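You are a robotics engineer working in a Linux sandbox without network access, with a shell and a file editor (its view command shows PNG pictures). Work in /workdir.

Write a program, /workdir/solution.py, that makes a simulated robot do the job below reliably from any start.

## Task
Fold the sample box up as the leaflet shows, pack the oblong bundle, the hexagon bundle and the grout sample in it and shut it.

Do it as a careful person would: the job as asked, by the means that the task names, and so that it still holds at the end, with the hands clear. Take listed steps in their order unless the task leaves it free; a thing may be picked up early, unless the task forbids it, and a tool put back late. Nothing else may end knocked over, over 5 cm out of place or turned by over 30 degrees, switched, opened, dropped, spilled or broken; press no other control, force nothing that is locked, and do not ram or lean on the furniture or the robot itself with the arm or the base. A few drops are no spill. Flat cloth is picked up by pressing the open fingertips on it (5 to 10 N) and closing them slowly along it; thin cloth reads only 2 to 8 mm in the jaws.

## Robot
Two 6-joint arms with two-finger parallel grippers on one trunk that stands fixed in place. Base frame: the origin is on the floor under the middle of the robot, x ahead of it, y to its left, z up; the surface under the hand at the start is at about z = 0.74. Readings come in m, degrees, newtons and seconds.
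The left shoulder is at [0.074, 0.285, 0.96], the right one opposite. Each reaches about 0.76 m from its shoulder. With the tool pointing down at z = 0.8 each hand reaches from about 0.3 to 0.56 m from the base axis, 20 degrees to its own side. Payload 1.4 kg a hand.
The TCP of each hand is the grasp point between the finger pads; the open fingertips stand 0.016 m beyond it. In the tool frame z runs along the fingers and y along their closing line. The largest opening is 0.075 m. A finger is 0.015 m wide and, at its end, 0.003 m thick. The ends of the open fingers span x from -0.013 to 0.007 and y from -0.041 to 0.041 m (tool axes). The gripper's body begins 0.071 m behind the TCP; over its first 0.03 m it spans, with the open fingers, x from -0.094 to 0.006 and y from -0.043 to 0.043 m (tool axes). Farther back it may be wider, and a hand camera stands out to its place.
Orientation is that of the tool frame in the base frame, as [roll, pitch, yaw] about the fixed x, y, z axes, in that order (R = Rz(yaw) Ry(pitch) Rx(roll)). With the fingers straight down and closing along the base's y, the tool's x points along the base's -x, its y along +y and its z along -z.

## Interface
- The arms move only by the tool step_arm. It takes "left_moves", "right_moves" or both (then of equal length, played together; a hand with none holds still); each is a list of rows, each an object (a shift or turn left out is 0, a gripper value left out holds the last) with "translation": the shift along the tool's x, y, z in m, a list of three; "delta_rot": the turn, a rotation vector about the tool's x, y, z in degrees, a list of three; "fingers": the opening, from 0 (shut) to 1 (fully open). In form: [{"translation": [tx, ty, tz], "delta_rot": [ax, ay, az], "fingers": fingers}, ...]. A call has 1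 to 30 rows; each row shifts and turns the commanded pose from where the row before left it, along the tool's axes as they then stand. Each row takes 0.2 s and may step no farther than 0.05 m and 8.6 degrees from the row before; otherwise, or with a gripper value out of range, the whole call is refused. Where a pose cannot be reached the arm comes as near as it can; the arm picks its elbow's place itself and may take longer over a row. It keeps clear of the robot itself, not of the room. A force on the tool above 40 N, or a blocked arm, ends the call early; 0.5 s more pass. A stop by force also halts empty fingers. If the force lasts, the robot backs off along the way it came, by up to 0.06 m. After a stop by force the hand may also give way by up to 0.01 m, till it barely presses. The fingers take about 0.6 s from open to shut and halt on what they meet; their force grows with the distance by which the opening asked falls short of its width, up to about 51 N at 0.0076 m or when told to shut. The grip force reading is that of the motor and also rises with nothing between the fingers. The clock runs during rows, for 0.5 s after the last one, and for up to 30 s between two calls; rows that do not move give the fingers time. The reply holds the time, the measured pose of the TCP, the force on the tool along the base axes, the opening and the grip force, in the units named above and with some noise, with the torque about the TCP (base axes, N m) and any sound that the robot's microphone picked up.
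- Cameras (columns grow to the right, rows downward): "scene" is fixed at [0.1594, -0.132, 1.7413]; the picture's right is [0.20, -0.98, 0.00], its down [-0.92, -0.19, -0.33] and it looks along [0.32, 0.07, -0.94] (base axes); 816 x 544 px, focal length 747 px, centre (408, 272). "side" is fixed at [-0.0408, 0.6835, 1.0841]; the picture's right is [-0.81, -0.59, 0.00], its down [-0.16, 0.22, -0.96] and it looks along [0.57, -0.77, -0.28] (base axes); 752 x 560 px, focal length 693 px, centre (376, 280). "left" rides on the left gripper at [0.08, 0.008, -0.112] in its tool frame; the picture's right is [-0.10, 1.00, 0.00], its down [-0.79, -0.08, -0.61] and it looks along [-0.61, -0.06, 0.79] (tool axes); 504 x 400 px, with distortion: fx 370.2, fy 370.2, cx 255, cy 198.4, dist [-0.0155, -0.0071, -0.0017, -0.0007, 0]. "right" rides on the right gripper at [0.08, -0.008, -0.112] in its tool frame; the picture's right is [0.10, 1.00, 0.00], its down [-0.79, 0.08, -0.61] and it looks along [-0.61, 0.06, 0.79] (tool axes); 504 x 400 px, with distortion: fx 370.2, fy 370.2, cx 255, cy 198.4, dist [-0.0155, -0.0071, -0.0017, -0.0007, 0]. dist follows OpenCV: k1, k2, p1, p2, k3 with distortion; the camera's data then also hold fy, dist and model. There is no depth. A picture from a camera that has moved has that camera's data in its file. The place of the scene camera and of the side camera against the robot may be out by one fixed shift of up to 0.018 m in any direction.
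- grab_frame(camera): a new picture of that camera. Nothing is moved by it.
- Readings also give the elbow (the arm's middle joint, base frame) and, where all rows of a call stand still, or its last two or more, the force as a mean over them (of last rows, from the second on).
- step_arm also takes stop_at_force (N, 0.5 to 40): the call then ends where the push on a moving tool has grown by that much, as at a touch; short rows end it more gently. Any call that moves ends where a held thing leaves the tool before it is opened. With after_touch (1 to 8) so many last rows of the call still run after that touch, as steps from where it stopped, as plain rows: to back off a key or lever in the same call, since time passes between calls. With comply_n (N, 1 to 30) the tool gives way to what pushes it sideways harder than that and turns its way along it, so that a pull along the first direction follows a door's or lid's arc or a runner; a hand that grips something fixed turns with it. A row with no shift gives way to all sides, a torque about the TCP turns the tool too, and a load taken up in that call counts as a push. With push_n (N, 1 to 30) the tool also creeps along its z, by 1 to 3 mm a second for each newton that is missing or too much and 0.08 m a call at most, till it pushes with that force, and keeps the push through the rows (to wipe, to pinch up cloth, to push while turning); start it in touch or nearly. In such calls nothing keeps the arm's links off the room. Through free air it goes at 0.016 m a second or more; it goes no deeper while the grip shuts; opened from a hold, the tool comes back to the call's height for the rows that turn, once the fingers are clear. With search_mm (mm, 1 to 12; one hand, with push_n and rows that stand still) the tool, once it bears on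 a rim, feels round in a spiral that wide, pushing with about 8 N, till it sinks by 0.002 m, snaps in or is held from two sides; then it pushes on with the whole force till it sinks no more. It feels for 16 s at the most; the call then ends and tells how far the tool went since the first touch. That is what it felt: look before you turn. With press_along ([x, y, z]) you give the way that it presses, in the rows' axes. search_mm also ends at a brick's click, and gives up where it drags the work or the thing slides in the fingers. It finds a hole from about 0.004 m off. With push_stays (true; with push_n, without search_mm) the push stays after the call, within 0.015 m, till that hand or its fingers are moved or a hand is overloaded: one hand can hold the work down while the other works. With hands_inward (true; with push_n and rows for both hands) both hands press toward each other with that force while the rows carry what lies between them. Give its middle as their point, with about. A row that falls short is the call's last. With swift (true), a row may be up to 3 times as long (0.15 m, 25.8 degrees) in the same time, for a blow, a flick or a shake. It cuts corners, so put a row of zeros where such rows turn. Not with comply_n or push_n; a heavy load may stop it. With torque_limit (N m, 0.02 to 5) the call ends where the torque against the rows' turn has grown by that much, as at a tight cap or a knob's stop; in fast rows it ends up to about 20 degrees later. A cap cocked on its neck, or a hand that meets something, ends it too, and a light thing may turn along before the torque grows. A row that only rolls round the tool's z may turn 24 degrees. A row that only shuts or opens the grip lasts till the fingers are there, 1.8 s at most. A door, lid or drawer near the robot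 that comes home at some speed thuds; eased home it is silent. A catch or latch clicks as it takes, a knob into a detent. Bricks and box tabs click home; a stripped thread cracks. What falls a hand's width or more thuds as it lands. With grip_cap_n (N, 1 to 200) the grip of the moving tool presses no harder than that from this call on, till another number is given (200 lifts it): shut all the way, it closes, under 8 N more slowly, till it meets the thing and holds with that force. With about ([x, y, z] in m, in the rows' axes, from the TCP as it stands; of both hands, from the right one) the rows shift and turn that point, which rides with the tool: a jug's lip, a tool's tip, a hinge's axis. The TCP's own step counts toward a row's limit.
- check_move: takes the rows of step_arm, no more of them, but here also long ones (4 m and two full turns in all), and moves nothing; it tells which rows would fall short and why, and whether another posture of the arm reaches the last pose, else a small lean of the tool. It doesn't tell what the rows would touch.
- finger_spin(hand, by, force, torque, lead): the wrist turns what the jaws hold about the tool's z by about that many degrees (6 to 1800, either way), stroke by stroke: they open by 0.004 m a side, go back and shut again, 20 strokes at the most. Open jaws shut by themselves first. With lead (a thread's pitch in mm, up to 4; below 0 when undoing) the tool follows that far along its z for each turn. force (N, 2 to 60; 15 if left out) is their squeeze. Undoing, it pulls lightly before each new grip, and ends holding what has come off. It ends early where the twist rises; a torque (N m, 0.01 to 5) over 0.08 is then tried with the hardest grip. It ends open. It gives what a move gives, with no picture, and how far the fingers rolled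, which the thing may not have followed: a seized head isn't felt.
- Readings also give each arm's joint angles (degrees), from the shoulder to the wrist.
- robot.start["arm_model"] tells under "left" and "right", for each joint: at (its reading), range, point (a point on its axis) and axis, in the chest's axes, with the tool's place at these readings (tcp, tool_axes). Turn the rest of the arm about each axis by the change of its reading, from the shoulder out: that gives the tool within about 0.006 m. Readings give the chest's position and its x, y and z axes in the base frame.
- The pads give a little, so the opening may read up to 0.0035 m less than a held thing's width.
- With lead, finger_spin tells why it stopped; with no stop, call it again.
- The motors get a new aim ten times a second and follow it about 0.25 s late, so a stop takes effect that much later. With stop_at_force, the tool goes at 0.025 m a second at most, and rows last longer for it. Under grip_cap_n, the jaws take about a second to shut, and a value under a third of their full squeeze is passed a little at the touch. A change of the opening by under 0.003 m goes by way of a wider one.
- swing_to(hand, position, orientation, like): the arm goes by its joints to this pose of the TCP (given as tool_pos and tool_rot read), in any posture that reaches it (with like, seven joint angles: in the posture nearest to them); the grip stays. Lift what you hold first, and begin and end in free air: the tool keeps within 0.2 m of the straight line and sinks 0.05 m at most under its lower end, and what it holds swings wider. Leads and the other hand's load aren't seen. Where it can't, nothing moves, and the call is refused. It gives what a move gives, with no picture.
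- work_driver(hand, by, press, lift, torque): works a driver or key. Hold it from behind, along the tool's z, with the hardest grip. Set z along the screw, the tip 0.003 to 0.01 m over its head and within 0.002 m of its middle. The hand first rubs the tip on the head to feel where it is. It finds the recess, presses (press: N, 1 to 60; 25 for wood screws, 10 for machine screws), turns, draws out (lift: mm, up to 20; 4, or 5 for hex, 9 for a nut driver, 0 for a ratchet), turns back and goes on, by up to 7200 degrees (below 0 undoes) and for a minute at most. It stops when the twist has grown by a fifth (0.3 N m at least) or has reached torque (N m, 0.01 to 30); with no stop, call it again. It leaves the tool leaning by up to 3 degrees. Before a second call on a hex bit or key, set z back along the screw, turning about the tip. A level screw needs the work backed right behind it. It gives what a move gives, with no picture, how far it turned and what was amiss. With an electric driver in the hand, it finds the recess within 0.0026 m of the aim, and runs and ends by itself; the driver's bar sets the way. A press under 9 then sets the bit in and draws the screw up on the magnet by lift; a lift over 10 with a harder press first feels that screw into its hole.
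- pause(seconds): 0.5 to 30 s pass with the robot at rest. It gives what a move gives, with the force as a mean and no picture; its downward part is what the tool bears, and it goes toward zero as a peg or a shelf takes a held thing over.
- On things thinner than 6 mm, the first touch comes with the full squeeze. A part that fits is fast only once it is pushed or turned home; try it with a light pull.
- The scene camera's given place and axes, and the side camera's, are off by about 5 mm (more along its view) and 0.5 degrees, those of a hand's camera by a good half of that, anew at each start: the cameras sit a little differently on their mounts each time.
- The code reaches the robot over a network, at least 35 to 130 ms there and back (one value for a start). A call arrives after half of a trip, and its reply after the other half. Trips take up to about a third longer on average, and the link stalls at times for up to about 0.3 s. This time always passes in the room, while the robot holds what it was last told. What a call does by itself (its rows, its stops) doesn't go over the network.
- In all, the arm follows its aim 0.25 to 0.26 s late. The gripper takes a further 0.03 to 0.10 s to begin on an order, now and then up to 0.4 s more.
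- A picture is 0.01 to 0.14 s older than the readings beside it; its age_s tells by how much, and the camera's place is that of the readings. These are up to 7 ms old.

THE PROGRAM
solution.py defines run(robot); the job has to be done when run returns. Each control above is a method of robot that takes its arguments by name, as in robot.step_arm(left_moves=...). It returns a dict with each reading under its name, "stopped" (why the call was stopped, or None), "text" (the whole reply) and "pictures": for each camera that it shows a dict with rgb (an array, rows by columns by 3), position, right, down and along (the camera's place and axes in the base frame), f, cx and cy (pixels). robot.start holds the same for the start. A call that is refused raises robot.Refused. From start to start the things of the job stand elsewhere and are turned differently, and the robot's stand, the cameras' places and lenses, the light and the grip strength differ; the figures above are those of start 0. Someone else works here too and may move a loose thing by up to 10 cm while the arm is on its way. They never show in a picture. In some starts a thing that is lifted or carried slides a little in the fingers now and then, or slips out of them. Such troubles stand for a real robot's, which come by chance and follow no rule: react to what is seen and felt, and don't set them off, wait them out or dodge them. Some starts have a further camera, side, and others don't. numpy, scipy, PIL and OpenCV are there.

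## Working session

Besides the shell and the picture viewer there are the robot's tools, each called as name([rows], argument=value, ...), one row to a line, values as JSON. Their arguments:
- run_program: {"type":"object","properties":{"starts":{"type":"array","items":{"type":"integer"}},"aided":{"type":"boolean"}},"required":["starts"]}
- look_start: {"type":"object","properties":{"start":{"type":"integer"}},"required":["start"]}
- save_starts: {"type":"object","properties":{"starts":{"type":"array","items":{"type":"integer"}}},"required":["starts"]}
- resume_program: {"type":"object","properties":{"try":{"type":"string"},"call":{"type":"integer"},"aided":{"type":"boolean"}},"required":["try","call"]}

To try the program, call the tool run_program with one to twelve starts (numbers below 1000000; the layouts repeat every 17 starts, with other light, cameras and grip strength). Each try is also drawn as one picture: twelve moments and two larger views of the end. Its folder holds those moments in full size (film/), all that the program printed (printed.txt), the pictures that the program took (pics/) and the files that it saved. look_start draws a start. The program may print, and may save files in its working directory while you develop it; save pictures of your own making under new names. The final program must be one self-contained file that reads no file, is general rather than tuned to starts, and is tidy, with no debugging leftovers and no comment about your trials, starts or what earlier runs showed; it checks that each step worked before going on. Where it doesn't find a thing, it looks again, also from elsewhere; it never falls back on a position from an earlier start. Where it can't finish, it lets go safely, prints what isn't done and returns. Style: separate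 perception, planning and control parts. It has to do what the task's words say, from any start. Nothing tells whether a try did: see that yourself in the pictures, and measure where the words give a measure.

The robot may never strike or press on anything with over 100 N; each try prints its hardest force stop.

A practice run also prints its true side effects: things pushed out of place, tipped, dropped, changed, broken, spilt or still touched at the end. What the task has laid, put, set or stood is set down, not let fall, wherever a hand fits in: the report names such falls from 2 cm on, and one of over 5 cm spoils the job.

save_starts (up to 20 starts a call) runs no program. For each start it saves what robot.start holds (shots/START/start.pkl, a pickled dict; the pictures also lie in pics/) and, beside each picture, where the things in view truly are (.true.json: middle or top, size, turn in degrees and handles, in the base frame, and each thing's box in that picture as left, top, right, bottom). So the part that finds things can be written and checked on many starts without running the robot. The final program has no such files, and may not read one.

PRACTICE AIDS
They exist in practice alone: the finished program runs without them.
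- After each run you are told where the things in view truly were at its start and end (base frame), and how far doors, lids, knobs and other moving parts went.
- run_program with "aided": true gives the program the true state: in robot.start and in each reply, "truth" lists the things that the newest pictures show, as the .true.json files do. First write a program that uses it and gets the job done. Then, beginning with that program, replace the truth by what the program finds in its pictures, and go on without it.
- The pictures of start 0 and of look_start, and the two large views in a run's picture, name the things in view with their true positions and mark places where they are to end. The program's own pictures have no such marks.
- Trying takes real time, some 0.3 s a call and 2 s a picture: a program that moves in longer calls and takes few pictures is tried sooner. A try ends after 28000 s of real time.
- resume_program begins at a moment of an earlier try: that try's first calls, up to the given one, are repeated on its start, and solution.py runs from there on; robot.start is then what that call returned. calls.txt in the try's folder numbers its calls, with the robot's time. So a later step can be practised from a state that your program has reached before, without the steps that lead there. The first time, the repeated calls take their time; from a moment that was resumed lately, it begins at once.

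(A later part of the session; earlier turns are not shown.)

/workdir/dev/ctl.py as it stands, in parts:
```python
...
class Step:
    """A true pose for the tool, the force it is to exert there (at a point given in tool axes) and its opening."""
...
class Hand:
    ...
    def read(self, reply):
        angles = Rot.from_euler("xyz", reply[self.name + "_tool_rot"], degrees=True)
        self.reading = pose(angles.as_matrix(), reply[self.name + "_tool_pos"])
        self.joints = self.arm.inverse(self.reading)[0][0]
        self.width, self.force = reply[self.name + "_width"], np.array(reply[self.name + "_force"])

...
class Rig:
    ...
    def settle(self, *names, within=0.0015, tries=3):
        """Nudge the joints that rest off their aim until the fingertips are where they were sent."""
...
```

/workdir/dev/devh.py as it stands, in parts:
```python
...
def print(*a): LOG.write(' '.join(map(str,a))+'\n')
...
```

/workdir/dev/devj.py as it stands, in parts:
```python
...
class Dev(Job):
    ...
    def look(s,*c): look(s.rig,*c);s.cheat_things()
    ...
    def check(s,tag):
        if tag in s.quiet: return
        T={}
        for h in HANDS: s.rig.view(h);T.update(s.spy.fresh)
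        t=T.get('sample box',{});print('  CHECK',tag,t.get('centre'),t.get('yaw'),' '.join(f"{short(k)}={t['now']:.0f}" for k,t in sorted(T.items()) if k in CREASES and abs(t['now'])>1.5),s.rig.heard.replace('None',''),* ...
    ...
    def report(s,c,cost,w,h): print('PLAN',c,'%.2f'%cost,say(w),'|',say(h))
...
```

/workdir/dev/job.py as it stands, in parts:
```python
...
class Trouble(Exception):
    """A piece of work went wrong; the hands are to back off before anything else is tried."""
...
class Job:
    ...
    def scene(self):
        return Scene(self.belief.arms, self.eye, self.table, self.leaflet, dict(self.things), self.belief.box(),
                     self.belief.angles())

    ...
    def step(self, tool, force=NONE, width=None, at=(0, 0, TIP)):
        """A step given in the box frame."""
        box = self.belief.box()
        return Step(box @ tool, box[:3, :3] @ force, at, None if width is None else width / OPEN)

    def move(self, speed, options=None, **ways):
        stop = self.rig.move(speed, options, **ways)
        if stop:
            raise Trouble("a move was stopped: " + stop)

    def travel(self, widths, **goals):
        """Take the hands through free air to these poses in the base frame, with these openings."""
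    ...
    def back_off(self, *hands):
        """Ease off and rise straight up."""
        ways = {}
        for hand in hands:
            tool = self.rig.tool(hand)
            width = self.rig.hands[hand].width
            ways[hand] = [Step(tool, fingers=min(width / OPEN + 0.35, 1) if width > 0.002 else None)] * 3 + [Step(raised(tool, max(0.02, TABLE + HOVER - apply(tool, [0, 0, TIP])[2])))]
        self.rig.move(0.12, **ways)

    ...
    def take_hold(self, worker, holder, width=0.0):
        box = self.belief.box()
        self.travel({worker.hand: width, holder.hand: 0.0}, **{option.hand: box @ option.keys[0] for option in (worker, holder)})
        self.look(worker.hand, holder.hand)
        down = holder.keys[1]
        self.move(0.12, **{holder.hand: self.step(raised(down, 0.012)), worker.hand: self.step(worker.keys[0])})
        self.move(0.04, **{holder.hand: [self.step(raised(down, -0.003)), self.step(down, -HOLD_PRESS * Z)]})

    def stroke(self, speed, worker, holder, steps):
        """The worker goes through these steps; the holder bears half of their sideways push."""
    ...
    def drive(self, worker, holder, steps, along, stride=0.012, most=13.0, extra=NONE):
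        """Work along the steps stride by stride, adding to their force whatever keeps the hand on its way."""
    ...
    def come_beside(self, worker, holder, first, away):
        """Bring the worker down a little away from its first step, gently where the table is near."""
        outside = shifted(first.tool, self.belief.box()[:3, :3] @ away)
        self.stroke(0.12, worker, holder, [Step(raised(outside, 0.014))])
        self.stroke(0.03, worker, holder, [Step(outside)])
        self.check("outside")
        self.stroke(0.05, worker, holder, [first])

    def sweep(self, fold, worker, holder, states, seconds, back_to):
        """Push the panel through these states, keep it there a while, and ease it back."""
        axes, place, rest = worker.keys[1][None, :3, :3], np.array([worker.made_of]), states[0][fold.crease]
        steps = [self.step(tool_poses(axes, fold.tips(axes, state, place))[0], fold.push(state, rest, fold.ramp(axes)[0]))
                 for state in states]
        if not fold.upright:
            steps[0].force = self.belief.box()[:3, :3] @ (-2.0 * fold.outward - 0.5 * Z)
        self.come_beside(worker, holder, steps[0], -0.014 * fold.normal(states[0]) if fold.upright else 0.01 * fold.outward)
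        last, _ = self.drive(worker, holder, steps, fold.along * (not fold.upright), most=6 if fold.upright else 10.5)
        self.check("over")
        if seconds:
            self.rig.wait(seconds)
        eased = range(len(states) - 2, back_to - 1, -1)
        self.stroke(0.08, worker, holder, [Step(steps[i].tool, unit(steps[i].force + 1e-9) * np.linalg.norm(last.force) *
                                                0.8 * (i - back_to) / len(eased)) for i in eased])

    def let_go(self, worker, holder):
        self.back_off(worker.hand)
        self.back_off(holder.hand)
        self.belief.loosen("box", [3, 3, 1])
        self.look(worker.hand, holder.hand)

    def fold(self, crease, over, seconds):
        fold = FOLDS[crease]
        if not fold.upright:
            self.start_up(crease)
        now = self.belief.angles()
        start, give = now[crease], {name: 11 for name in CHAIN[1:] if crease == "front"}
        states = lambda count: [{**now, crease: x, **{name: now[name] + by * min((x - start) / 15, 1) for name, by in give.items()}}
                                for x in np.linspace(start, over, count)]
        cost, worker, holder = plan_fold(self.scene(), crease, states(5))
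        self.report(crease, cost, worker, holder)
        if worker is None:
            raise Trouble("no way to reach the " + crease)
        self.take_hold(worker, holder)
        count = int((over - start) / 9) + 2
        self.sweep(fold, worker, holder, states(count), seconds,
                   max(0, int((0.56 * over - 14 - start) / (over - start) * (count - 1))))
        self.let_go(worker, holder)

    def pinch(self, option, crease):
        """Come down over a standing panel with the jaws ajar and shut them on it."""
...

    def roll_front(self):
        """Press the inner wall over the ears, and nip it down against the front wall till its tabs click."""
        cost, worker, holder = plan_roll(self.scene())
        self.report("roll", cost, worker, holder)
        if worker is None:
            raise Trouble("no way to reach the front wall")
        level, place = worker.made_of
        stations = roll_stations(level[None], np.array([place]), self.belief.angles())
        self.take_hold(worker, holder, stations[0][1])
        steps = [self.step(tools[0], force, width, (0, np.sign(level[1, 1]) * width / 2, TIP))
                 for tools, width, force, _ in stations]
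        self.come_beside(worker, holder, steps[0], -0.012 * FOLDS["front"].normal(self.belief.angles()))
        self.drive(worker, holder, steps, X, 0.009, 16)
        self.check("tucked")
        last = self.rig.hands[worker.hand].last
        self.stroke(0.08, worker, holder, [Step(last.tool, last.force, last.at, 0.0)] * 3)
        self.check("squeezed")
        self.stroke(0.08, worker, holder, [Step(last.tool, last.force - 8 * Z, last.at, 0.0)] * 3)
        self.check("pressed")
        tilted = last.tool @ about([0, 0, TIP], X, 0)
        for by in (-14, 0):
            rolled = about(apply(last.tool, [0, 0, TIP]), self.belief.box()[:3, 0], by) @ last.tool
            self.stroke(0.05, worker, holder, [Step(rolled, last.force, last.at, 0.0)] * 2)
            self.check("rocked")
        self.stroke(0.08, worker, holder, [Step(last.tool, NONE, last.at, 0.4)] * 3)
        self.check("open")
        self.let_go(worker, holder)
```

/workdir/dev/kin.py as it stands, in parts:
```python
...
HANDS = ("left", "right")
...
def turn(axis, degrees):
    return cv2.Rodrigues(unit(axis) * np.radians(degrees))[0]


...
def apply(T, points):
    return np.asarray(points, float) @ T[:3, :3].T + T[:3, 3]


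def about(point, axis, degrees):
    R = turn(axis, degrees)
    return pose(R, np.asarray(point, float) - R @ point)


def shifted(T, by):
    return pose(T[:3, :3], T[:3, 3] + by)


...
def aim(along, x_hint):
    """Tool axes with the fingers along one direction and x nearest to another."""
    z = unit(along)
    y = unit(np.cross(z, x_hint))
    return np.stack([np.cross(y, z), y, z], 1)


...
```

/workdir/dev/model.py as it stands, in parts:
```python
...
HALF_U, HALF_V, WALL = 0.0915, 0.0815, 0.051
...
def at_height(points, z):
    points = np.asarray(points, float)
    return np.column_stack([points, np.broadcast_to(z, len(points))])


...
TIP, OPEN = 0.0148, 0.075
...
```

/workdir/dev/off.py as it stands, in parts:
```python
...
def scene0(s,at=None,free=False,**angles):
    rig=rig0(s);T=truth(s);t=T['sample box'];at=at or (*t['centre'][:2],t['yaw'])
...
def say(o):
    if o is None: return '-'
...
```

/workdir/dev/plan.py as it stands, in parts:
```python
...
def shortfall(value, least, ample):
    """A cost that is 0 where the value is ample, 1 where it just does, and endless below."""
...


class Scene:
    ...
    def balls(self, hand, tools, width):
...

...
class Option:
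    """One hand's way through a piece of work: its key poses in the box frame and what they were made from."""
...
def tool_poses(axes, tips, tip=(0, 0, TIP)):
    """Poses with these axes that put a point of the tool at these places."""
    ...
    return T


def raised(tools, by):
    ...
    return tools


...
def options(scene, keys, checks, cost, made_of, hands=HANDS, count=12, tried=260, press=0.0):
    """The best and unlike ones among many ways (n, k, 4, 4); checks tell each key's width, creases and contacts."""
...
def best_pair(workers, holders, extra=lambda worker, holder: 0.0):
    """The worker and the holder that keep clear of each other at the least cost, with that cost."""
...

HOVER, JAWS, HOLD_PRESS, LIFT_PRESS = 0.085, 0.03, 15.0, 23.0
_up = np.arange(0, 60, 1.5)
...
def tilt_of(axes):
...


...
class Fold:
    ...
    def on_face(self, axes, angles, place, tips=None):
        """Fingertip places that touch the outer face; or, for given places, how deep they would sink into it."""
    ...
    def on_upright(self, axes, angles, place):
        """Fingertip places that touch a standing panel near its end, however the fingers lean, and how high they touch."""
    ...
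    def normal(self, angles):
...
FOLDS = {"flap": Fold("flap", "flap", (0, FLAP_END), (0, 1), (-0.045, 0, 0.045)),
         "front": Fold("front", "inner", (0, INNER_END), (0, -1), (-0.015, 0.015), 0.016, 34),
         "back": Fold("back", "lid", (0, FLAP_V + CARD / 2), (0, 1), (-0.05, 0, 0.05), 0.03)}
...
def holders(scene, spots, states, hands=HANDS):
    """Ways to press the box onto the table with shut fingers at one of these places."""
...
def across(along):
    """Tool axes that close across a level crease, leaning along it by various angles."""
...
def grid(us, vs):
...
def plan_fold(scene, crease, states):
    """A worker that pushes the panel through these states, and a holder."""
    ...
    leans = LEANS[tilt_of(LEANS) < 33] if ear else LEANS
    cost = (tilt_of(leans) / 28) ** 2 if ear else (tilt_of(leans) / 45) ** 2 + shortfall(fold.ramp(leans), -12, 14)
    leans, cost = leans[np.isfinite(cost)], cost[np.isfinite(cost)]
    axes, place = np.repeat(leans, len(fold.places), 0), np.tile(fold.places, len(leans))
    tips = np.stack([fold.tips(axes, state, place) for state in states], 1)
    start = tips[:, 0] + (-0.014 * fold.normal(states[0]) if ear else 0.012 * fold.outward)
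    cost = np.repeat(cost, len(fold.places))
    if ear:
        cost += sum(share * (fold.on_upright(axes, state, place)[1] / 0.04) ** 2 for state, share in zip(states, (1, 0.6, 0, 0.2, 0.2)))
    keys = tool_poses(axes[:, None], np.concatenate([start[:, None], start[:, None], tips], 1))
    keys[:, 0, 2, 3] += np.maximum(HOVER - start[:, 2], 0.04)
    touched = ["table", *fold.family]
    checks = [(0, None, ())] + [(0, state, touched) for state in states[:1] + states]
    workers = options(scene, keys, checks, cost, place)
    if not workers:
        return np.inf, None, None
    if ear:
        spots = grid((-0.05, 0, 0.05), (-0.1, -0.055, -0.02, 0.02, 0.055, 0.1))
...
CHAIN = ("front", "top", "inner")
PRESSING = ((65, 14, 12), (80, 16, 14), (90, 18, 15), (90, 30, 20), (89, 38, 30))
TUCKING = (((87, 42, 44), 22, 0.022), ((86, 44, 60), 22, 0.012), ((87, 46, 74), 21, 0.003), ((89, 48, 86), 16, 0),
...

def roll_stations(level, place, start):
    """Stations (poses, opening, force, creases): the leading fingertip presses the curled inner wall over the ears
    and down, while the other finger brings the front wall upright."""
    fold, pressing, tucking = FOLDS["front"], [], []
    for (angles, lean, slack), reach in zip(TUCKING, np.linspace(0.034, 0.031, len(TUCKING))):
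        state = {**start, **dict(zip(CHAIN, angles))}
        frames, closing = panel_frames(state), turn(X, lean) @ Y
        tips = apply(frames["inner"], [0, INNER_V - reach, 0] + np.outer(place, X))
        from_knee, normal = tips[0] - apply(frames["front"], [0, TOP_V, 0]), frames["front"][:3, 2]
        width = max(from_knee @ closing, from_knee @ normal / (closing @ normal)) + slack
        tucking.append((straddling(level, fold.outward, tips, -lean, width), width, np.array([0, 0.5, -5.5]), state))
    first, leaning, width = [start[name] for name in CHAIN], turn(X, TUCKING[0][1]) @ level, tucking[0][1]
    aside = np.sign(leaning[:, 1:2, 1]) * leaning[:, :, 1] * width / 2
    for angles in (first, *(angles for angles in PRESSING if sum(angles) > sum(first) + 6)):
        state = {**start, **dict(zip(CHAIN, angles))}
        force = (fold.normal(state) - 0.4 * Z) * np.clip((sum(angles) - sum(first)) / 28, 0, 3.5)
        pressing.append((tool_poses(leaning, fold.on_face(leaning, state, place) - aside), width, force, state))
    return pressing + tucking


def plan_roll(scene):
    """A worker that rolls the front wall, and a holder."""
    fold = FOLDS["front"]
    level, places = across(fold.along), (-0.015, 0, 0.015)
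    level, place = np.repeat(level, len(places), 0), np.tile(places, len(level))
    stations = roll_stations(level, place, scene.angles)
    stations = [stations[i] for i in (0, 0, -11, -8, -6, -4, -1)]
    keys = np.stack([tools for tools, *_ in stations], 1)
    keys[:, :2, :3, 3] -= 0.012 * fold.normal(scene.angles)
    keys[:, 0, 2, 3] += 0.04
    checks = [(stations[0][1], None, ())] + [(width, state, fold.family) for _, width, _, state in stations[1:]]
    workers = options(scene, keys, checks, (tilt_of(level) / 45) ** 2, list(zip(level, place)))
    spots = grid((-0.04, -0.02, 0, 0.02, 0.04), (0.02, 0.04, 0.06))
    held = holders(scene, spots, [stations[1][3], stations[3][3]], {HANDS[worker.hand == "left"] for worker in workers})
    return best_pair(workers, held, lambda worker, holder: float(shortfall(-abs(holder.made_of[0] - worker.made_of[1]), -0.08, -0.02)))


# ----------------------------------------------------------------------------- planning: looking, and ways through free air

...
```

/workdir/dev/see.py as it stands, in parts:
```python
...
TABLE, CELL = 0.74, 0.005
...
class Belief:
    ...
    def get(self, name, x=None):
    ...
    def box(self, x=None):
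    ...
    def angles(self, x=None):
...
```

```bash
cd /workdir; for r in runs/029_*; do echo $r; grep -v ' LOOK' $r/log.txt | grep -E 'REST|BEFORE|TROUB' | cut -c1-150; grep -v ' LOOK' $r/log.txt | cut -c1-165 | sed -n '/PLAN roll/,$p' | tail -n +11 | sed 's/ l: w=0.*r: w/ w/; s/fbe=[0-9]* //; s/nbe=[0-9]* //'; done
```

```text
runs/029_start0
REST {'near': 84}
REST {'near': 84, 'far': 85, 'ffe': -7, 'fbe': -7}
TROUBLE the card does not give
BEFORE ROLL 338 {'near': 78, 'nfe': 86, 'nbe': 83, 'far': 78, 'ffe': 81, 'fbe': 70}
TROUBLE the card does not give
   408 87/190 at -15 -81 89 FF [-0.4  1.7 -0.1] miss 0 -0 2 w64 | 81 13 13 78 87 78 87
   410 96/190 at -16 -72 89 FF [-0.4  1.7 -0.3] miss 1 -1 1 w64 | 88 13 13 78 89 78 89
   412 105/190 at -16 -65 88 FF [-0.4  1.8 -0.8] miss 1 1 1 w64 | 91 14 14 78 93 78 93
   414 114/190 at -17 -58 84 FF [-0.4  1.7 -1.7] miss 2 1 0 w64 | 93 19 19 78 102 78 102
   416 123/190 at -17 -52 78 FF [-0.4  1.3 -2.6] miss 2 1 -1 w64 | 94 26 24 78 106 78 106
   418 132/190 at -17 -49 73 FF [-0.4  0.6 -3.4] miss 2 1 -3 w64 | 93 35 25 78 106 78 106
   420 140/190 at -17 -48 68 FF [-0.3  0.5 -4.3] miss 2 1 -6 w60 | 93 41 28 78 106 78 106
   422 144/190 at -17 -47 66 FF [ 0.1  1.  -5.4] miss 2 0 -9 w56 | 93 42 29 79 106 79 106
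   424 144/190 at -17 -47 65 FF [ 0.5  1.5 -7. ] miss 2 -0 -8 w56 | 93 41 32 79 106 79 106
   426 145/190 at -17 -47 64 FF [ 1.   2.1 -8.5] miss 2 0 -8 w56 | 93 41 34 79 106 79 106
   428 147/190 at -17 -46 62 FF [ 1.2  2.2 -9.9] miss 2 -1 -8 w53 | 93 39 42 80 106 80 106
   430 149/190 at -17 -48 60 FF [  1.1   1.7 -11. ] miss 2 0 -8 w53 | 93 38 45 80 106 80 106
   432 151/190 at -17 -47 59 FF [  1.1   1.4 -12.3] miss 2 -1 -8 w49 | 93 38 51 81 106 81 106
   434 153/190 at -17 -48 57 FF [  1.2   1.1 -13.5] miss 2 0 -8 w49 | 93 37 52 81 106 81 106
   436 154/190 at -17 -48 57 FF [  1.2   0.8 -14.8] miss 2 -1 -9 w45 | 92 37 55 81 106 81 106
TROUBLE the card does not give
CKPT 441
PLAN roll 0.24 r c=0.04 at=-15.0 tilt=23 az=-108 x=177 | l c=0.20 at=[ 0. 60.  3.] tilt=12 az=150 x=-179
   450 9/128 at -16 -97 85 FF [ 0.   0.1 -0.1] miss 1 1 0 w64 | 62 20 27 82 86 81 83
   452 18/128 at -16 -89 86 FF [ 0.   0.2 -0.3] miss 1 2 1 w64 | 67 22 28 82 86 80 84
   454 27/128 at -16 -80 85 FF [ 0.   0.4 -0.4] miss 1 1 2 w64 | 73 22 28 82 86 80 86
   456 36/128 at -16 -71 86 FF [-0.   0.5 -0.4] miss 1 2 3 w64 | 79 22 28 82 87 80 87
   458 44/128 at -16 -63 85 FF [-0.1  0.7 -0.4] miss 1 1 2 w64 | 84 22 28 82 88 80 88
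   460 53/128 at -16 -54 80 FF [-0.1  0.9 -0.9] miss 1 -1 3 w64 | 87 26 33 82 89 80 89
   462 62/128 at -16 -50 75 FF [-0.1  0.7 -1.5] miss 1 1 0 w64 | 88 30 38 82 89 80 90
   464 71/128 at -16 -47 64 FF [-0.1  0.5 -4. ] miss 1 1 2 w64 | 87 38 48 82 90 80 90
   466 80/128 at -16 -46 58 FF [-0.1  0.5 -4.6] miss 1 -1 -0 w57 | 88 41 56 82 92 81 92
   468 89/128 at -16 -44 52 FF [-0.1  0.5 -4.6] miss 1 -4 -3 w47 | 91 41 64 83 96 82 95
   470 95/128 at -16 -46 48 FF [-0.1  0.2 -4.9] miss 1 -4 -5 w40 | 91 41 71 83 94 83 94
   472 99/128 at -16 -48 44 FF [-0.  -0.1 -5.4] miss 1 -3 -5 w35 | 91 39 82 84 93 84 93
   474 103/128 at -16 -51 42 FF [ 0.1 -0.2 -6.1] miss 1 -3 -7 w32 | 90 38 90 84 93 84 93
   476 106/128 at -16 -51 39 FF [ 0.3 -0.2 -7.2] miss 1 -4 -6 w31 | 91 38 93 84 93 84 93
   478 109/128 at -16 -55 37 FF [ 0.4 -0.3 -8.1] miss 1 -2 -6 w27 | 89 39 101 85 89 85 89
   480 113/128 at -16 -58 35 FF [ 0.6 -0.3 -9.1] miss 1 -2 -6 w23 | 89 40 107 86 90 86 90
   482 117/128 at -16 -62 33 FF [ 0.5 -0.9 -9.2] miss 1 -1 -6 w20 | 89 42 112 86 90 86 90
   484 121/128 at -16 -67 31 FF [ 0.5 -1.4 -9.5] miss 1 -1 -5 w16 | 90 47 118 87 90 87 90
  >> 486 stopped in row 1 (right hand): the held thing left the tool; the commanded pose is now the measured one ['stopped in row 1 (right hand): the held thing left
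  >> 487 stopped in row 3 (right hand): the held thing left the tool; the commanded pose is now the measured one ['stopped in row 3 (right hand): the held thing left
   488 127/128 at -18 -71 17 FF [ 0.5 -1.8 -9.4] miss 3 -1 6 w11 | 90 55 121 88 90 88 90
   490 128/128 at -18 -72 17 FF [ 0.3 -2.  -8.4] miss 3 -1 5 w11 | 90 56 120 88 90 88 90
   492 128/128 at -18 -72 17 FF [ 0.1 -2.1 -7.4] miss 3 -1 5 w11 | 90 56 120 88 90 88 90
  >> 494 stopped in row 1 (right hand): the held thing left the tool; the commanded pose is now the measured one ['stopped in row 1 (right hand): the held thing left
  >> 495 stopped in row 4 (right hand): the held thing left the tool; the commanded pose is now the measured one ['stopped in row 4 (right hand): the held thing left
   496 128/128 at -18 -72 17 FF [-0.1 -2.3 -6.5] miss 3 -1 6 w11 | 90 56 120 88 90 88 90
   498 128/128 at -18 -72 17 FF [-0.3 -2.4 -5.5] miss 3 -1 5 w11 | 90 56 120 88 90 88 90
  CHECK tucked [0.419, -0.002, 0.741] 25.0 far=88 ffe=90 front=90 inner=120 near=88 nfe=90 top=56  w=11.3 mis
  CHECK squeezed [0.419, -0.002, 0.741] 25.0 far=88 ffe=90 front=91 inner=122 near=88 nfe=90 top=58  w=8.5 mi
  CHECK pressed [0.419, -0.002, 0.741] 25.0 far=88 ffe=90 front=90 inner=122 near=88 nfe=90 top=58  w=8.5 mis
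  CHECK rocked [0.419, -0.001, 0.746] 25.0 back=3 far=88 ffe=90 front=90 inner=119 near=88 nfe=90 top=61  w=9
  CHECK rocked [0.42, -0.001, 0.741] 25.0 far=88 ffe=90 front=90 inner=120 near=88 nfe=90 top=59  w=8.4 miss=
  CHECK open [0.42, -0.001, 0.741] 25.0 far=88 ffe=90 front=89 inner=110 near=88 nfe=90 top=50  w=30.4 miss=[
CKPT 520
runs/029_start17
REST {'near': 84, 'nfe': -3, 'nbe': -2}
REST {'near': 84, 'nfe': -3, 'nbe': -2, 'far': 86, 'ffe': -9, 'fbe': -9}
TROUBLE the card does not give
TROUBLE the card does not give
BEFORE ROLL 319 {'near': 79, 'nfe': 82, 'nbe': 23, 'far': 78, 'ffe': 81, 'fbe': 85}
   410 88/186 at -19 -76 90 FF [-0.3  1.6  0.2] miss 4 -0 1 w64 | 82 22 10 79 88 78 88
   412 97/186 at -19 -66 88 FF [-0.3  1.7 -0.2] miss 4 -1 1 w64 | 88 22 11 79 89 78 90
   414 106/186 at -19 -59 86 FF [-0.3  1.7 -0.9] miss 4 -0 0 w64 | 91 25 13 79 95 78 95
   416 115/186 at -19 -54 81 FF [-0.3  1.5 -1.9] miss 4 1 -1 w64 | 92 31 15 79 98 78 97
   418 124/186 at -19 -51 78 FF [-0.3  1.  -2.8] miss 4 3 -5 w64 | 92 33 21 79 98 78 97
   420 128/186 at -20 -49 74 FF [-0.1  1.3 -4.2] miss 5 2 -6 w64 | 92 33 26 79 98 78 98
   422 132/186 at -19 -47 69 FF [ 0.2  1.6 -5.6] miss 4 1 -4 w64 | 92 32 40 79 97 79 97
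   424 139/186 at -19 -46 60 FF [ 0.3  1.8 -6.2] miss 4 -1 -2 w57 | 91 29 62 80 96 80 96
   426 148/186 at -19 -46 56 FF [ 0.3  1.8 -6.3] miss 4 -2 -7 w47 | 91 30 66 80 96 80 95
   428 150/186 at -20 -48 53 FF [ 0.5  2.  -7.4] miss 5 -1 -7 w47 | 91 27 74 81 95 81 94
   430 153/186 at -19 -44 47 FF [ 0.7  2.3 -8.4] miss 4 -5 -3 w39 | 91 28 86 82 93 82 93
  >> 432 stopped in row 1 (right hand): the held thing left the tool; the commanded pose is now the measured one ['stopped in row 1 (right hand): the held thing left
   433 158/186 at -17 -47 39 FF [ 0.7  1.8 -8.6] miss 2 -4 1 w35 | 90 28 100 83 91 83 91
   435 165/186 at -17 -52 33 FF [ 0.7  1.4 -8.4] miss 2 -3 1 w30 | 89 32 108 85 90 85 90
   437 173/186 at -17 -57 29 FF [ 0.6  1.2 -8.2] miss 2 -4 -1 w23 | 89 38 113 86 90 86 90
   439 180/186 at -17 -64 26 FF [ 0.6  0.8 -8.2] miss 2 -4 -1 w15 | 91 49 125 87 90 87 90
   441 186/186 at -18 -69 11 FF [ 0.6  0.5 -8.2] miss 3 -4 11 w11 | 91 54 123 88 90 88 90
   443 186/186 at -17 -71 11 FF [ 0.2 -0.  -5.9] miss 2 -2 11 w10 | 90 57 121 88 90 88 90
   445 186/186 at -17 -72 12 FF [-0.2 -0.5 -3.6] miss 2 -1 10 w10 | 90 57 120 88 90 88 90
   447 186/186 at -17 -71 12 FF [-0.3  0.1 -2.9] miss 2 -2 11 w10 | 90 58 120 88 90 88 90
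   449 186/186 at -17 -69 11 FF [-0.4  0.7 -2.6] miss 2 -4 11 w10 | 90 58 120 88 90 88 90
   451 186/186 at -17 -68 12 FF [-0.4  1.2 -2.3] miss 2 -5 11 w10 | 90 58 120 88 90 88 90
   453 186/186 at -17 -68 12 FF [-0.4  1.7 -2. ] miss 2 -5 11 w10 | 90 58 120 88 90 88 90
   455 186/186 at -17 -68 12 FF [-0.4  2.1 -1.8] miss 2 -5 11 w10 | 90 58 120 88 90 88 90
   457 186/186 at -17 -68 12 FF [-0.4  2.6 -1.5] miss 2 -5 11 w10 | 90 58 120 88 90 88 90
   459 186/186 at -18 -68 12 FF [-0.4  3.  -1.3] miss 3 -5 10 w10 | 90 58 120 88 90 88 90
  CHECK tucked [0.437, -0.001, 0.741] 19.0 far=88 ffe=90 front=90 inner=120 near=88 nfe=90 top=58  w=10.3 mis
  CHECK squeezed [0.437, -0.001, 0.741] 19.0 far=88 ffe=90 front=90 inner=121 near=88 nfe=90 top=58  w=8.2 mi
  CHECK pressed [0.437, -0.001, 0.741] 19.0 far=88 ffe=90 front=90 inner=121 near=88 nfe=90 top=58  w=8.2 mis
  CHECK rocked [0.438, 0.001, 0.747] 20.0 back=3 far=88 ffe=90 front=90 inner=119 near=88 nfe=90 top=60  w=9.
  CHECK rocked [0.438, 0.001, 0.741] 20.0 far=88 ffe=90 front=90 inner=120 near=88 nfe=90 top=59  w=8.4 miss=
  CHECK open [0.438, 0.001, 0.741] 20.0 far=88 ffe=90 front=89 inner=112 near=88 nfe=90 top=50  w=30.5 miss=[
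CKPT 481
runs/029_start34
REST {'near': 85, 'nfe': -5, 'nbe': -5}
REST {'near': 84, 'nfe': -5, 'nbe': -5, 'far': 86, 'ffe': -10, 'fbe': -10}
TROUBLE the card does not give
BEFORE ROLL 342 {'near': 78, 'nfe': 87, 'nbe': 84, 'far': 75, 'ffe': 86, 'fbe': 89}
TROUBLE the card does not give
   414 85/188 at -15 -80 90 FF [-0.2  1.5  0.1] miss 0 -1 2 w64 | 82 15 11 78 88 75 87
   416 94/188 at -16 -71 90 FF [-0.3  1.5 -0.3] miss 1 -0 0 w64 | 88 15 11 78 89 75 89
   418 103/188 at -15 -64 88 FF [-0.3  1.6 -0.8] miss 0 1 1 w64 | 92 17 13 78 96 75 95
   420 112/188 at -16 -58 84 FF [-0.3  1.6 -1.8] miss 1 2 -0 w64 | 93 22 17 78 102 75 99
   422 121/188 at -16 -52 79 FF [-0.2  1.2 -2.7] miss 1 2 -3 w64 | 94 28 20 78 109 75 105
   424 129/188 at -16 -48 73 FF [-0.1  0.9 -3.9] miss 1 0 -4 w65 | 94 38 22 78 110 76 108
   426 137/188 at -16 -47 66 FF [-0.   0.6 -4.9] miss 1 1 -5 w65 | 94 47 24 78 111 78 111
   428 143/188 at -16 -45 64 FF [ 0.1  0.9 -5.6] miss 1 -2 -9 w55 | 94 50 26 80 112 80 112
   430 143/188 at -16 -45 63 FF [ 0.3  1.2 -7. ] miss 1 -2 -8 w55 | 94 51 26 80 112 80 112
   432 144/188 at -16 -46 62 FF [ 0.6  1.4 -8.2] miss 1 -2 -8 w55 | 94 52 27 80 113 80 113
   434 146/188 at -16 -44 61 FF [ 0.8  1.7 -9.5] miss 1 -3 -8 w51 | 93 53 30 81 113 81 113
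   436 146/188 at -16 -45 60 FF [  1.    1.7 -10.7] miss 1 -3 -8 w51 | 93 53 30 82 113 82 113
   438 147/188 at -16 -46 58 FF [  1.    1.5 -11.8] miss 1 -2 -7 w51 | 93 53 33 82 113 82 114
   440 150/188 at -16 -46 56 FF [  1.1   1.3 -12.8] miss 1 -3 -8 w46 | 92 57 35 84 113 84 113
   442 151/188 at -16 -46 55 FF [  1.1   1.1 -13.9] miss 1 -2 -8 w46 | 92 57 35 85 113 85 113
   444 152/188 at -16 -47 54 FF [  1.1   0.8 -15.1] miss 1 -2 -8 w46 | 92 58 35 85 113 85 113
TROUBLE the card does not give
CKPT 449
PLAN roll 1.15 r c=0.14 at=-15.0 tilt=23 az=-108 x=177 | l c=0.63 at=[20. 20.  3.] tilt=24 az=120 x=-176
   458 9/126 at -15 -94 86 FF [-0.   0.1 -0.1] miss 0 -0 0 w64 | 62 32 17 85 87 86 86
   460 18/126 at -15 -86 86 FF [-0.   0.2 -0.3] miss 0 1 1 w64 | 68 33 17 85 87 85 86
   462 27/126 at -15 -78 86 FF [-0.   0.3 -0.4] miss 0 2 2 w64 | 73 33 17 85 87 85 87
   464 36/126 at -16 -69 87 FF [-0.   0.5 -0.5] miss 1 2 2 w64 | 79 34 17 85 88 85 88
   466 45/126 at -15 -61 84 FF [-0.   0.7 -0.8] miss 0 1 2 w64 | 83 36 18 85 89 85 89
   468 54/126 at -16 -54 81 FF [-0.   0.9 -1.4] miss 1 1 -1 w64 | 86 38 19 85 89 85 89
   470 63/126 at -16 -47 72 FF [-0.   0.9 -2.3] miss 1 -1 0 w64 | 88 47 24 85 89 85 89
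   472 72/126 at -16 -45 60 FF [-0.   0.7 -5.2] miss 1 -1 4 w64 | 87 61 32 85 90 85 90
   474 79/126 at -16 -47 55 FF [-0.2  0.3 -4.6] miss 1 -0 2 w56 | 85 68 33 85 90 85 89
   476 88/126 at -16 -46 50 FF [-0.2  0.3 -4.4] miss 1 -3 -2 w46 | 88 71 36 86 92 86 92
   478 96/126 at -16 -49 43 FF [-0.2  0.1 -4.6] miss 1 -2 -3 w35 | 87 81 41 88 90 88 90
   480 105/126 at -16 -54 36 FF [-0.1  0.  -4.8] miss 1 -2 -3 w28 | 88 90 48 89 90 89 90
   482 113/126 at -16 -60 30 FF [-0.1 -0.  -5.2] miss 1 -2 -2 w24 | 88 92 59 89 90 89 90
   484 122/126 at -17 -65 29 FF [-0.  -0.1 -5.4] miss 2 -5 -5 w17 | 89 92 69 90 90 90 90
   486 125/126 at -16 -67 29 FF [ 0.1 -0.5 -6.3] miss 1 -6 -6 w17 | 89 92 69 90 90 90 90
   488 126/126 at -16 -68 29 FF [ 0.3 -0.9 -7.4] miss 1 -5 -6 w17 | 89 92 70 90 90 90 90
   490 126/126 at -16 -68 28 FF [ 0.5 -1.2 -8.6] miss 1 -5 -6 w17 | 89 91 71 90 90 90 90
   492 126/126 at -16 -69 28 FF [ 0.6 -1.7 -9.5] miss 1 -4 -6 w16 | 89 90 72 90 90 90 90
   494 126/126 at -16 -70 28 FF [ 0.6 -2.4 -9.9] miss 1 -3 -6 w16 | 89 90 73 90 90 90 90
   496 126/126 at -16 -70 28 FF [  0.6  -3.  -10.2] miss 1 -3 -6 w17 | 89 89 73 90 90 90 90
  CHECK tucked [0.419, -0.009, 0.741] 23.0 far=90 ffe=90 front=89 inner=74 near=90 nfe=90 top=89  w=16.7 miss=
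  CHECK squeezed [0.419, -0.009, 0.741] 23.0 far=90 ffe=90 front=89 inner=75 near=90 nfe=90 top=88  w=16.5 mi
  CHECK pressed [0.419, -0.009, 0.741] 23.0 far=90 ffe=90 front=89 inner=76 near=90 nfe=90 top=87  w=16.0 miss
  CHECK rocked [0.419, -0.008, 0.741] 23.0 far=89 ffe=92 front=91 inner=84 near=89 nfe=92 top=81  w=17.9 miss
  CHECK rocked [0.419, -0.008, 0.741] 23.0 far=88 ffe=90 front=90 inner=111 near=88 nfe=90 top=69  w=8.5 miss=
  CHECK open [0.419, -0.008, 0.741] 23.0 far=88 ffe=89 front=88 inner=86 near=88 nfe=89 top=71  w=30.4 miss=[-
CKPT 518
```

```bash
cd /workdir; for s in 0 17 34; do grep -v ' LOOK' runs/029_start$s/log.txt | cut -c1-190 | sed -n '/PLAN near back ear/,/BEFORE/p' | grep -v CKPT | sed 's/ [lr]: w=.*//'; done; grep -v ' LOOK' runs/029_start0/log.txt | cut -c1-150 | sed -n '/PLAN near [0-9]/,/REST/p' | head -24; grep -n -B3 -A3 'TROUBLE' runs/029_start17/log.txt | cut -c1-200 | head -20
```

```text
PLAN near back ear 3.98 l c=3.57 at=-108.0 tilt=24 az=23 x=-158 | r c=0.07 at=[-50. -55.   3.] tilt=12 az=180 x=149
TROUBLE the card does not give
PLAN near back ear 3.84 l c=3.09 at=-122.0 tilt=8 az=-22 x=-157 | r c=0.00 at=[ -50. -100.    3.] tilt=0 az=-180 x=150
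  CHECK over [0.426, -0.009, 0.742] 26.0 far=85 fbe=-7 ffe=-7 near=75 nbe=144 nfe=-2 
PLAN far back ear 2.69 l c=1.98 at=108.0 tilt=16 az=45 x=178 | r c=0.00 at=[-50. -55.   3.] tilt=0 az=-180 x=150
  CHECK over [0.427, -0.01, 0.741] 25.0 far=85 fbe=51 ffe=-7 near=75 nbe=83 nfe=-2 
PLAN far back ear 2.81 l c=2.48 at=108.0 tilt=24 az=45 x=175 | r c=0.00 at=[-50. -20.   3.] tilt=0 az=-180 x=120
  CHECK over [0.427, -0.01, 0.741] 25.0 far=93 fbe=150 ffe=-7 near=75 nbe=83 nfe=-2 
PLAN near front ear 2.62 r c=2.22 at=-108.0 tilt=24 az=-158 x=93 | l c=0.07 at=[ 0. 20.  3.] tilt=12 az=120 x=151
  CHECK over [0.427, -0.01, 0.741] 25.0 far=85 fbe=70 ffe=-7 near=80 nbe=83 nfe=152 
PLAN far front ear 4.86 r c=3.47 at=122.0 tilt=24 az=180 x=90 | l c=0.28 at=[  0. 100.   3.] tilt=24 az=60 x=25
  CHECK over [0.426, -0.01, 0.741] 25.0 far=79 fbe=70 ffe=144 near=78 nbe=83 nfe=86 
BEFORE ROLL 338 {'near': 78, 'nfe': 86, 'nbe': 83, 'far': 78, 'ffe': 81, 'fbe': 70}
PLAN near back ear 3.92 l c=3.51 at=-108.0 tilt=24 az=23 x=-158 | r c=0.07 at=[-50. -55.   3.] tilt=12 az=180 x=149
TROUBLE the card does not give
PLAN near back ear 3.99 l c=3.23 at=-122.0 tilt=16 az=-22 x=-155 | r c=0.00 at=[ -50. -100.    3.] tilt=0 az=-180 x=150
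TROUBLE the card does not give
PLAN far back ear 3.44 l c=2.65 at=108.0 tilt=16 az=90 x=180 | r c=0.07 at=[-50. -55.   3.] tilt=12 az=180 x=149
  CHECK over [0.443, -0.014, 0.741] 19.0 far=87 fbe=145 ffe=-9 near=84 nbe=23 nfe=-3 
PLAN near front ear 2.57 r c=1.76 at=-108.0 tilt=16 az=-158 x=92 | l c=0.41 at=[50. 20.  3.] tilt=24 az=90 x=125
  CHECK over [0.443, -0.013, 0.741] 19.0 far=84 fbe=85 ffe=-9 near=81 nbe=23 nfe=145 
PLAN far front ear 4.65 r c=3.59 at=122.0 tilt=24 az=180 x=90 | l c=0.07 at=[  0. 100.   3.] tilt=12 az=90 x=-151
  CHECK over [0.442, -0.013, 0.741] 19.0 far=79 fbe=85 ffe=144 near=79 nbe=23 nfe=82 
BEFORE ROLL 319 {'near': 79, 'nfe': 82, 'nbe': 23, 'far': 78, 'ffe': 81, 'fbe': 85}
PLAN near back ear 4.17 l c=2.99 at=-122.0 tilt=8 az=22 x=68 | r c=0.07 at=[   0. -100.    3.] tilt=12 az=-120 x=-151
TROUBLE the card does not give
PLAN near back ear 3.84 l c=3.23 at=-122.0 tilt=8 az=-0 x=-157 | r c=0.00 at=[ -50. -100.    3.] tilt=0 az=-180 x=150
  CHECK over [0.424, -0.012, 0.742] 25.0 far=86 fbe=-10 ffe=-10 near=74 nbe=145 nfe=-5 
PLAN far back ear 2.80 l c=2.03 at=108.0 tilt=16 az=45 x=178 | r c=0.00 at=[-50. -55.   3.] tilt=0 az=-180 x=120
  CHECK over [0.425, -0.012, 0.741] 25.0 far=86 fbe=52 ffe=-10 near=74 nbe=84 nfe=-5 
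PLAN far back ear 2.80 l c=2.22 at=108.0 tilt=16 az=45 x=-159 | r c=0.00 at=[-50. -55.   3.] tilt=0 az=-180 x=120
  CHECK over [0.425, -0.013, 0.741] 25.0 far=86 fbe=153 ffe=-10 near=74 nbe=84 nfe=-5 
PLAN near front ear 2.82 r c=2.42 at=-108.0 tilt=24 az=-158 x=93 | l c=0.08 at=[ 0. 20.  3.] tilt=12 az=120 x=151
  CHECK over [0.425, -0.012, 0.741] 25.0 far=78 fbe=89 ffe=-10 near=80 nbe=84 nfe=152 
PLAN far front ear 5.02 r c=3.63 at=122.0 tilt=24 az=180 x=90 | l c=0.07 at=[ 50. 100.   3.] tilt=12 az=90 x=-151
  CHECK over [0.421, -0.011, 0.741] 23.0 far=76 fbe=89 ffe=149 nbe=84 nfe=87 
BEFORE ROLL 342 {'near': 78, 'nfe': 87, 'nbe': 84, 'far': 75, 'ffe': 86, 'fbe': 89}
PLAN near 0.66 r c=0.25 at=0.0 tilt=16 az=-158 x=92 | l c=0.07 at=[25. 60.  3.] tilt=12 az=60 x=150
   39 12/106 at -136 2 22 FF [2.1 0.  1. ] miss 0 -2 -0 w0 | 32
   41 24/106 at -127 2 32 FF [ 3.9 -0.   1.9] miss -1 -2 -1 w0 | 46
   43 36/106 at -119 2 39 FF [4.4 0.  2. ] miss 0 -2 -1 w0 | 58
   45 48/106 at -98 2 47 FF [4.8 0.  1.2] miss -9 -2 -6 w0 | 84
   47 48/106 at -98 2 47 FF [4.6 0.3 0.2] miss -10 -2 -6 w0 | 84
   49 48/106 at -98 1 47 FF [ 4.3  0.6 -0.9] miss -9 -1 -6 w0 | 84
   51 48/106 at -98 1 47 FF [ 4.   0.7 -1.2] miss -9 -1 -6 w0 | 84
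   53 48/106 at -98 1 47 FF [ 3.7  0.7 -1.2] miss -9 -1 -6 w0 | 84
   55 48/106 at -98 1 47 FF [ 3.4  0.7 -1.2] miss -9 -1 -6 w0 | 84
   57 49/106 at -98 1 46 FF [ 3.1  0.7 -1.3] miss -8 -1 -5 w0 | 84
   59 50/106 at -99 1 46 FF [ 2.9  0.7 -1.5] miss -6 -1 -4 w0 | 84
   61 56/106 at -97 1 42 FF [ 2.9  0.7 -2. ] miss -3 -1 -2 w0 | 85
   63 67/106 at -94 1 34 FF [ 3.7  0.5 -2.8] miss 5 -1 3 w0 | 88
   65 76/106 at -93 1 31 FF [ 3.6  0.5 -3.8] miss 12 -1 4 w0 | 91
   67 76/106 at -92 0 30 FF [ 4.5  0.6 -4. ] miss 11 -0 5 w0 | 92
   69 76/106 at -92 1 30 FF [ 5.1  0.5 -3.5] miss 10 -1 6 w0 | 92
   71 76/106 at -91 0 30 FF [ 5.6  0.3 -3. ] miss 10 -0 5 w0 | 92
   73 76/106 at -90 0 30 FF [ 6.1  0.2 -2.6] miss 9 -0 5 w0 | 94
   75 77/106 at -89 -0 30 FF [ 6.4  0.1 -2.1] miss 9 0 5 w0 | 95
   77 78/106 at -85 -1 30 FF [ 6.8 -0.  -1.8] miss 7 1 4 w0 | 102
   79 83/106 at -81 -1 29 FF [ 6.7 -0.2 -1.9] miss 6 1 4 w0 | 113
   81 89/106 at -76 -1 27 FF [ 6.5 -0.3 -2.3] miss 6 1 2 w0 | 126
   83 96/106 at -72 -1 24 FF [ 6.  -0.2 -3.4] miss 7 1 0 w0 | 135
87-PLAN near back ear 3.92 l c=3.51 at=-108.0 tilt=24 az=23 x=-158 | r c=0.07 at=[-50. -55.   3.] tilt=12 az=180 x=149
88-183 LOOK left ok [420.5  -0.1  30.1] ([0.422, -0.009], 28.0, 0) near=84/84 nfe=-3/-3 nbe=-2/-2 far=86/86 ffe=-9/-9 fbe=-9
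89-184 LOOK right ok [421.3  -0.5  30.2] ([0.422, -0.009], 28.0, 0) near=84/84 nfe=-3/-3 nbe=-2/-2 far=86/86 ffe=-9/-9 fbe=-9
90:TROUBLE the card does not give
91-199 LOOK left ok [419.9  -0.1  30.1] ([0.422, -0.009], 28.0, 0) near=84/84 nfe=-3/-3 far=86/86 ffe=-9/-9 fbe=-9
92-200 LOOK right ok [422.2  -1.6  30.1] ([0.422, -0.009], 28.0, 0) near=84/84 nfe=-3/-3 far=86/86 ffe=-9/-9 fbe=-9
93-CKPT 200
94-PLAN near back ear 3.99 l c=3.23 at=-122.0 tilt=16 az=-22 x=-155 | r c=0.00 at=[ -50. -100.    3.] tilt=0 az=-180 x=150
95-202 LOOK left ok [422.1  -0.8  30. ] ([0.422, -0.009], 28.0, 0) near=84/84 nfe=-3/-3 far=86/86 ffe=-9/-9 fbe=-9
96-203 LOOK right ok [422.1  -1.1  30.1] ([0.422, -0.009], 28.0, 0) near=84/84 nfe=-3/-3 far=86/86 ffe=-9/-9 fbe=-9
97:TROUBLE the card does not give
98-229 LOOK left ok [439.4  -1.1  21.4] ([0.443, -0.013], 19.0, 0) near=84/84 nfe=-3/-3 nbe=23/23 far=85/85 ffe=-9/-9 fbe=-9
99-230 LOOK right ok [439.6  -2.4  21.3] ([0.443, -0.013], 19.0, 0) near=84/84 nfe=-3/-3 nbe=23/23 far=85/85 ffe=-9/-9 fbe=-9
100-CKPT 230
```

```bash
cd /workdir; python3 - <<'E'
p=open('dev/plan.py').read()
old=p[p.index("def plan_roll(scene)"):p.index("# ----------------------------------------------------------------------------- planning: looking")]
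new='''ROLLED = dict(front=90, top=75, inner=105)
CROSSWISE = np.array([turn(Z, yaw) @ aim(-Z, s * Y) @ turn(X, lean) @ turn(Y, pitch) for s in (-1, 1) for yaw in (-35, 0, 35)
                      for lean in range(-40, 41, 10) for pitch in (-9, 0, 9)])


def pressers(scene, hands):
    """Ways to press on the top of the rolled front wall, with the edge of the shut fingertips across it."""
    spots = at_height(grid((-0.07, -0.05, 0.05, 0.07), (-0.0765,)), WALL + 0.007)
    axes, tips = np.repeat(CROSSWISE, len(spots), 0), np.tile(spots, (len(CROSSWISE), 1))
    down = tool_poses(axes, tips)
    checks = [(0, ROLLED, ()), (0, ROLLED, [*CHAIN, *FOLDS["near"].family, *FOLDS["far"].family])]
    cost = (tilt_of(axes) / 45) ** 2 + (axes[:, 2, 0] / 0.3) ** 2
    return options(scene, np.stack([raised(down, 0.03), down], 1), checks, cost, tips, hands, count=60, press=SEAT_PRESS)


def plan_roll(scene):
    """A worker that rolls the front wall; how the other hand holds the box, and how it then presses the wall home."""
    fold = FOLDS["front"]
    level, places = across(fold.along), (-0.04, -0.02, 0, 0.02, 0.04)
    level, place = np.repeat(level, len(places), 0), np.tile(places, len(level))
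    stations = roll_stations(level, place, scene.angles)
    stations = [stations[i] for i in (0, 0, -11, -8, -6, -4, -1)]
    keys = np.stack([tools for tools, *_ in stations], 1)
    keys[:, :2, :3, 3] -= 0.012 * fold.normal(scene.angles)
    keys[:, 0, 2, 3] += 0.04
    checks = [(stations[0][1], None, ())] + [(width, state, fold.family) for _, width, _, state in stations[1:]]
    workers = options(scene, keys, checks, (tilt_of(level) / 45) ** 2, list(zip(level, place)), count=20)
    hands = {HANDS[worker.hand == "left"] for worker in workers}
    pressing, presser = pressers(scene, hands), {}
    for worker in workers:
        last = Option(worker.hand, worker.cost, worker.keys, worker.balls[-len(worker.balls) // len(checks):], None)
        worker.cost, _, presser[worker] = best_pair([last], pressing)
    spots = grid((-0.04, -0.02, 0, 0.02, 0.04), (0.02, 0.04, 0.06))
    cost, worker, holder = best_pair(workers, holders(scene, spots, [stations[1][3], stations[3][3]], hands),
                                     lambda worker, holder: float(shortfall(-abs(holder.made_of[0] - worker.made_of[1]), -0.08, -0.02)))
    return cost, worker, holder, presser.get(worker)


'''
p=p.replace(old,new)
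p=p.replace("HOVER, JAWS, HOLD_PRESS, LIFT_PRESS = 0.085, 0.03, 15.0, 23.0","HOVER, JAWS, HOLD_PRESS, LIFT_PRESS, SEAT_PRESS = 0.085, 0.03, 15.0, 23.0, 23.0")
old=p[p.index("PRESSING = "):p.index("def roll_stations")]
new='''PRESSING = ((65, 14, 12), (80, 16, 14), (90, 18, 15), (90, 32, 18), (89, 46, 22))
TUCKING = (((87, 58, 28), 22, 0.022), ((86, 66, 38), 22, 0.012), ((87, 72, 48), 21, 0.003), ((89, 76, 58), 16, 0),
           ((90, 78, 70), 9, 0), ((90, 76, 86), 2, 0), ((90, 72, 100), 0, 0), ((90, 80, 100), 0, 0))


'''
p=p.replace(old,new)
p=p.replace("np.linspace(0.034, 0.031, len(TUCKING))","np.linspace(0.033, 0.038, len(TUCKING))")
p=p.replace('''        cost += sum(share * (fold.on_upright(axes, state, place)[1] / 0.04) ** 2 for state, share in zip(states, (1, 0.6, 0, 0.2, 0.2)))
''','''        cost += sum(share * (fold.on_upright(axes, state, place)[1] / 0.04) ** 2 for state, share in zip(states, (0, 0.4, 0, 0.1, 0.1)))
        cost += 2 * shortfall(-fold.on_upright(axes, {**states[0], crease: 15}, place)[1], -0.036, -0.018)
''')
open('dev/plan.py','w').write(p)
j=open('dev/job.py').read()
j=j.replace("most=6 if fold.upright else 10.5","most=4.5 if fold.upright else 11.5")
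j=j.replace('''        self.let_go(worker, holder)

    def pinch''','''        if crease.endswith("front ear"):
            self.straighten(crease.split()[0], worker, holder)
        self.let_go(worker, holder)

    def straighten(self, side, worker, holder):
        """Push a side upright, so that its ear lies low enough for the front wall to roll over it."""
        fold, axes = FOLDS[side], worker.keys[1][None, :3, :3]
        pushed = tool_poses(axes, fold.on_face(axes, {side: 92}, np.array([-0.055])))[0]
        outside, here = shifted(pushed, 0.024 * fold.outward), self.rig.hands[worker.hand].last.tool
        self.stroke(0.15, worker, holder, [Step(raised(here, TABLE + 0.075 - apply(here, [0, 0, TIP])[2])),
                                           self.step(raised(outside, 0.04)), self.step(outside)])
        self.stroke(0.04, worker, holder, [self.step(pushed, -3 * fold.outward)] * 3)
        self.check("straight")
        self.stroke(0.06, worker, holder, [self.step(outside)])

    def pinch''')
old=j[j.index("    def roll_front(self)"):]
new='''    def roll_front(self):
        """Press the inner wall over the ears, and nip it down against the front wall till its tabs click."""
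        cost, worker, holder, presser = plan_roll(self.scene())
        self.report("roll", cost, worker, holder)
        self.report("seat", 0, presser, None)
        if worker is None:
            raise Trouble("no way to reach the front wall")
        level, place = worker.made_of
        stations = roll_stations(level[None], np.array([place]), self.belief.angles())
        self.take_hold(worker, holder, stations[0][1])
        steps = [self.step(tools[0], force, width, (0, np.sign(level[1, 1]) * width / 2, TIP))
                 for tools, width, force, _ in stations]
        self.come_beside(worker, holder, steps[0], -0.012 * FOLDS["front"].normal(self.belief.angles()))
        self.drive(worker, holder, steps[:-1], X, 0.009, 13)
        self.check("tucked")
        hand, end = self.rig.hands[worker.hand], steps[-1]

        def grip(roll, width, press=2.0):
            rolled = about(apply(end.tool, [0, 0, TIP]), self.belief.box()[:3, 0], roll) @ end.tool
            return Step(rolled, -press * Z, fingers=width / OPEN)

        self.stroke(0.08, worker, holder, [grip(0, 0)] * 3)
        self.check("squeezed")
        for _ in range(3):
            if hand.width < 0.0105:
                break
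            self.stroke(0.05, worker, holder, [grip(-14, 0), grip(2, 0, 0), grip(2, 0, 0)])
            self.check("rocked")
        self.stroke(0.05, worker, holder, [grip(0, 0.0085)] * 4)
        self.check("loose")
        self.stroke(0.05, worker, holder, [grip(-10, 0.0085), grip(0, 0.0085)])
        self.check("shaken")
        self.back_off(holder.hand)
        self.travel({}, **{presser.hand: self.belief.box() @ presser.keys[0]})
        self.look(presser.hand)
        self.move(0.08, **{presser.hand: self.step(raised(presser.keys[1], 0.008))})
        self.rig.settle(presser.hand)
        for press in (8, 16, SEAT_PRESS, 28):
            self.stroke(0.04, presser, None, [self.step(raised(presser.keys[1], -0.003), -press * Z)] * 2)
            self.check("pressed %d" % press)
        self.stroke(0.05, worker, None, [grip(-10, 0.0085, 10), grip(0, 0.0085, 10)])
        self.check("shaken")
        self.stroke(0.08, worker, None, [grip(0, 0.03, 0)] * 3)
        self.check("open")
        self.back_off(presser.hand)
        self.check("unpressed")
        self.back_off(worker.hand)
        self.look(*HANDS)
'''
j=j.replace(old,new)
j=j.replace("Step(raised(tool, max(0.02, TABLE + HOVER - apply(tool, [0, 0, TIP])[2])))]","Step(raised(tool, max(0.025, TABLE + HOVER - apply(tool, [0, 0, TIP])[2])))]")
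open('dev/job.py','w').write(j)
E
cat > dev/t5.py <<'E'
exec(open('/workdir/dev/off.py').read())
import time
for s in (0,3,6,9,11,13,15):
    sc=scene0(s,near=86,far=86);out=[]
    for c in('near back ear','far back ear','near front ear','far front ear'):
        cost,w,h=plan_fold(sc,c,[{c:x} for x in np.linspace(-5,148,5)]);out.append('%.1f'%cost)
    sc=scene0(s,near=86,far=86,near_front_ear=85,far_front_ear=85,near_back_ear=85,far_back_ear=85,front=40,top=10,inner=9)
    t=time.time();c,w,h,p=plan_roll(sc);print(s,out,'%.2f'%c,say(w),'|',say(h),'|',say(p),'%.1fs'%(time.time()-t))
E
python3 dev/t5.py
```

```text
0 ['5.4', '2.0', '1.9', 'inf'] inf - | - | - 1.1s
3 ['inf', '2.6', '2.3', 'inf'] inf - | - | - 0.8s
6 ['1.8', 'inf', '4.7', '2.5'] inf - | - | - 0.8s
9 ['4.0', '4.0', '1.9', 'inf'] 4.94 r c=4.42 at=0.0 tilt=22 az=-90 x=180 | l c=0.29 at=[-40.  40.   3.] tilt=12 az=60 x=29 | l c=1.47 at=[-70. -76.  58.] tilt=41 az=166 x=84 0.7s
11 ['4.7', '3.3', '1.9', 'inf'] inf - | - | - 0.9s
13 ['3.3', '2.7', '1.9', 'inf'] inf - | - | - 0.7s
15 ['inf', '2.1', '3.4', 'inf'] inf - | - | - 0.8s
```

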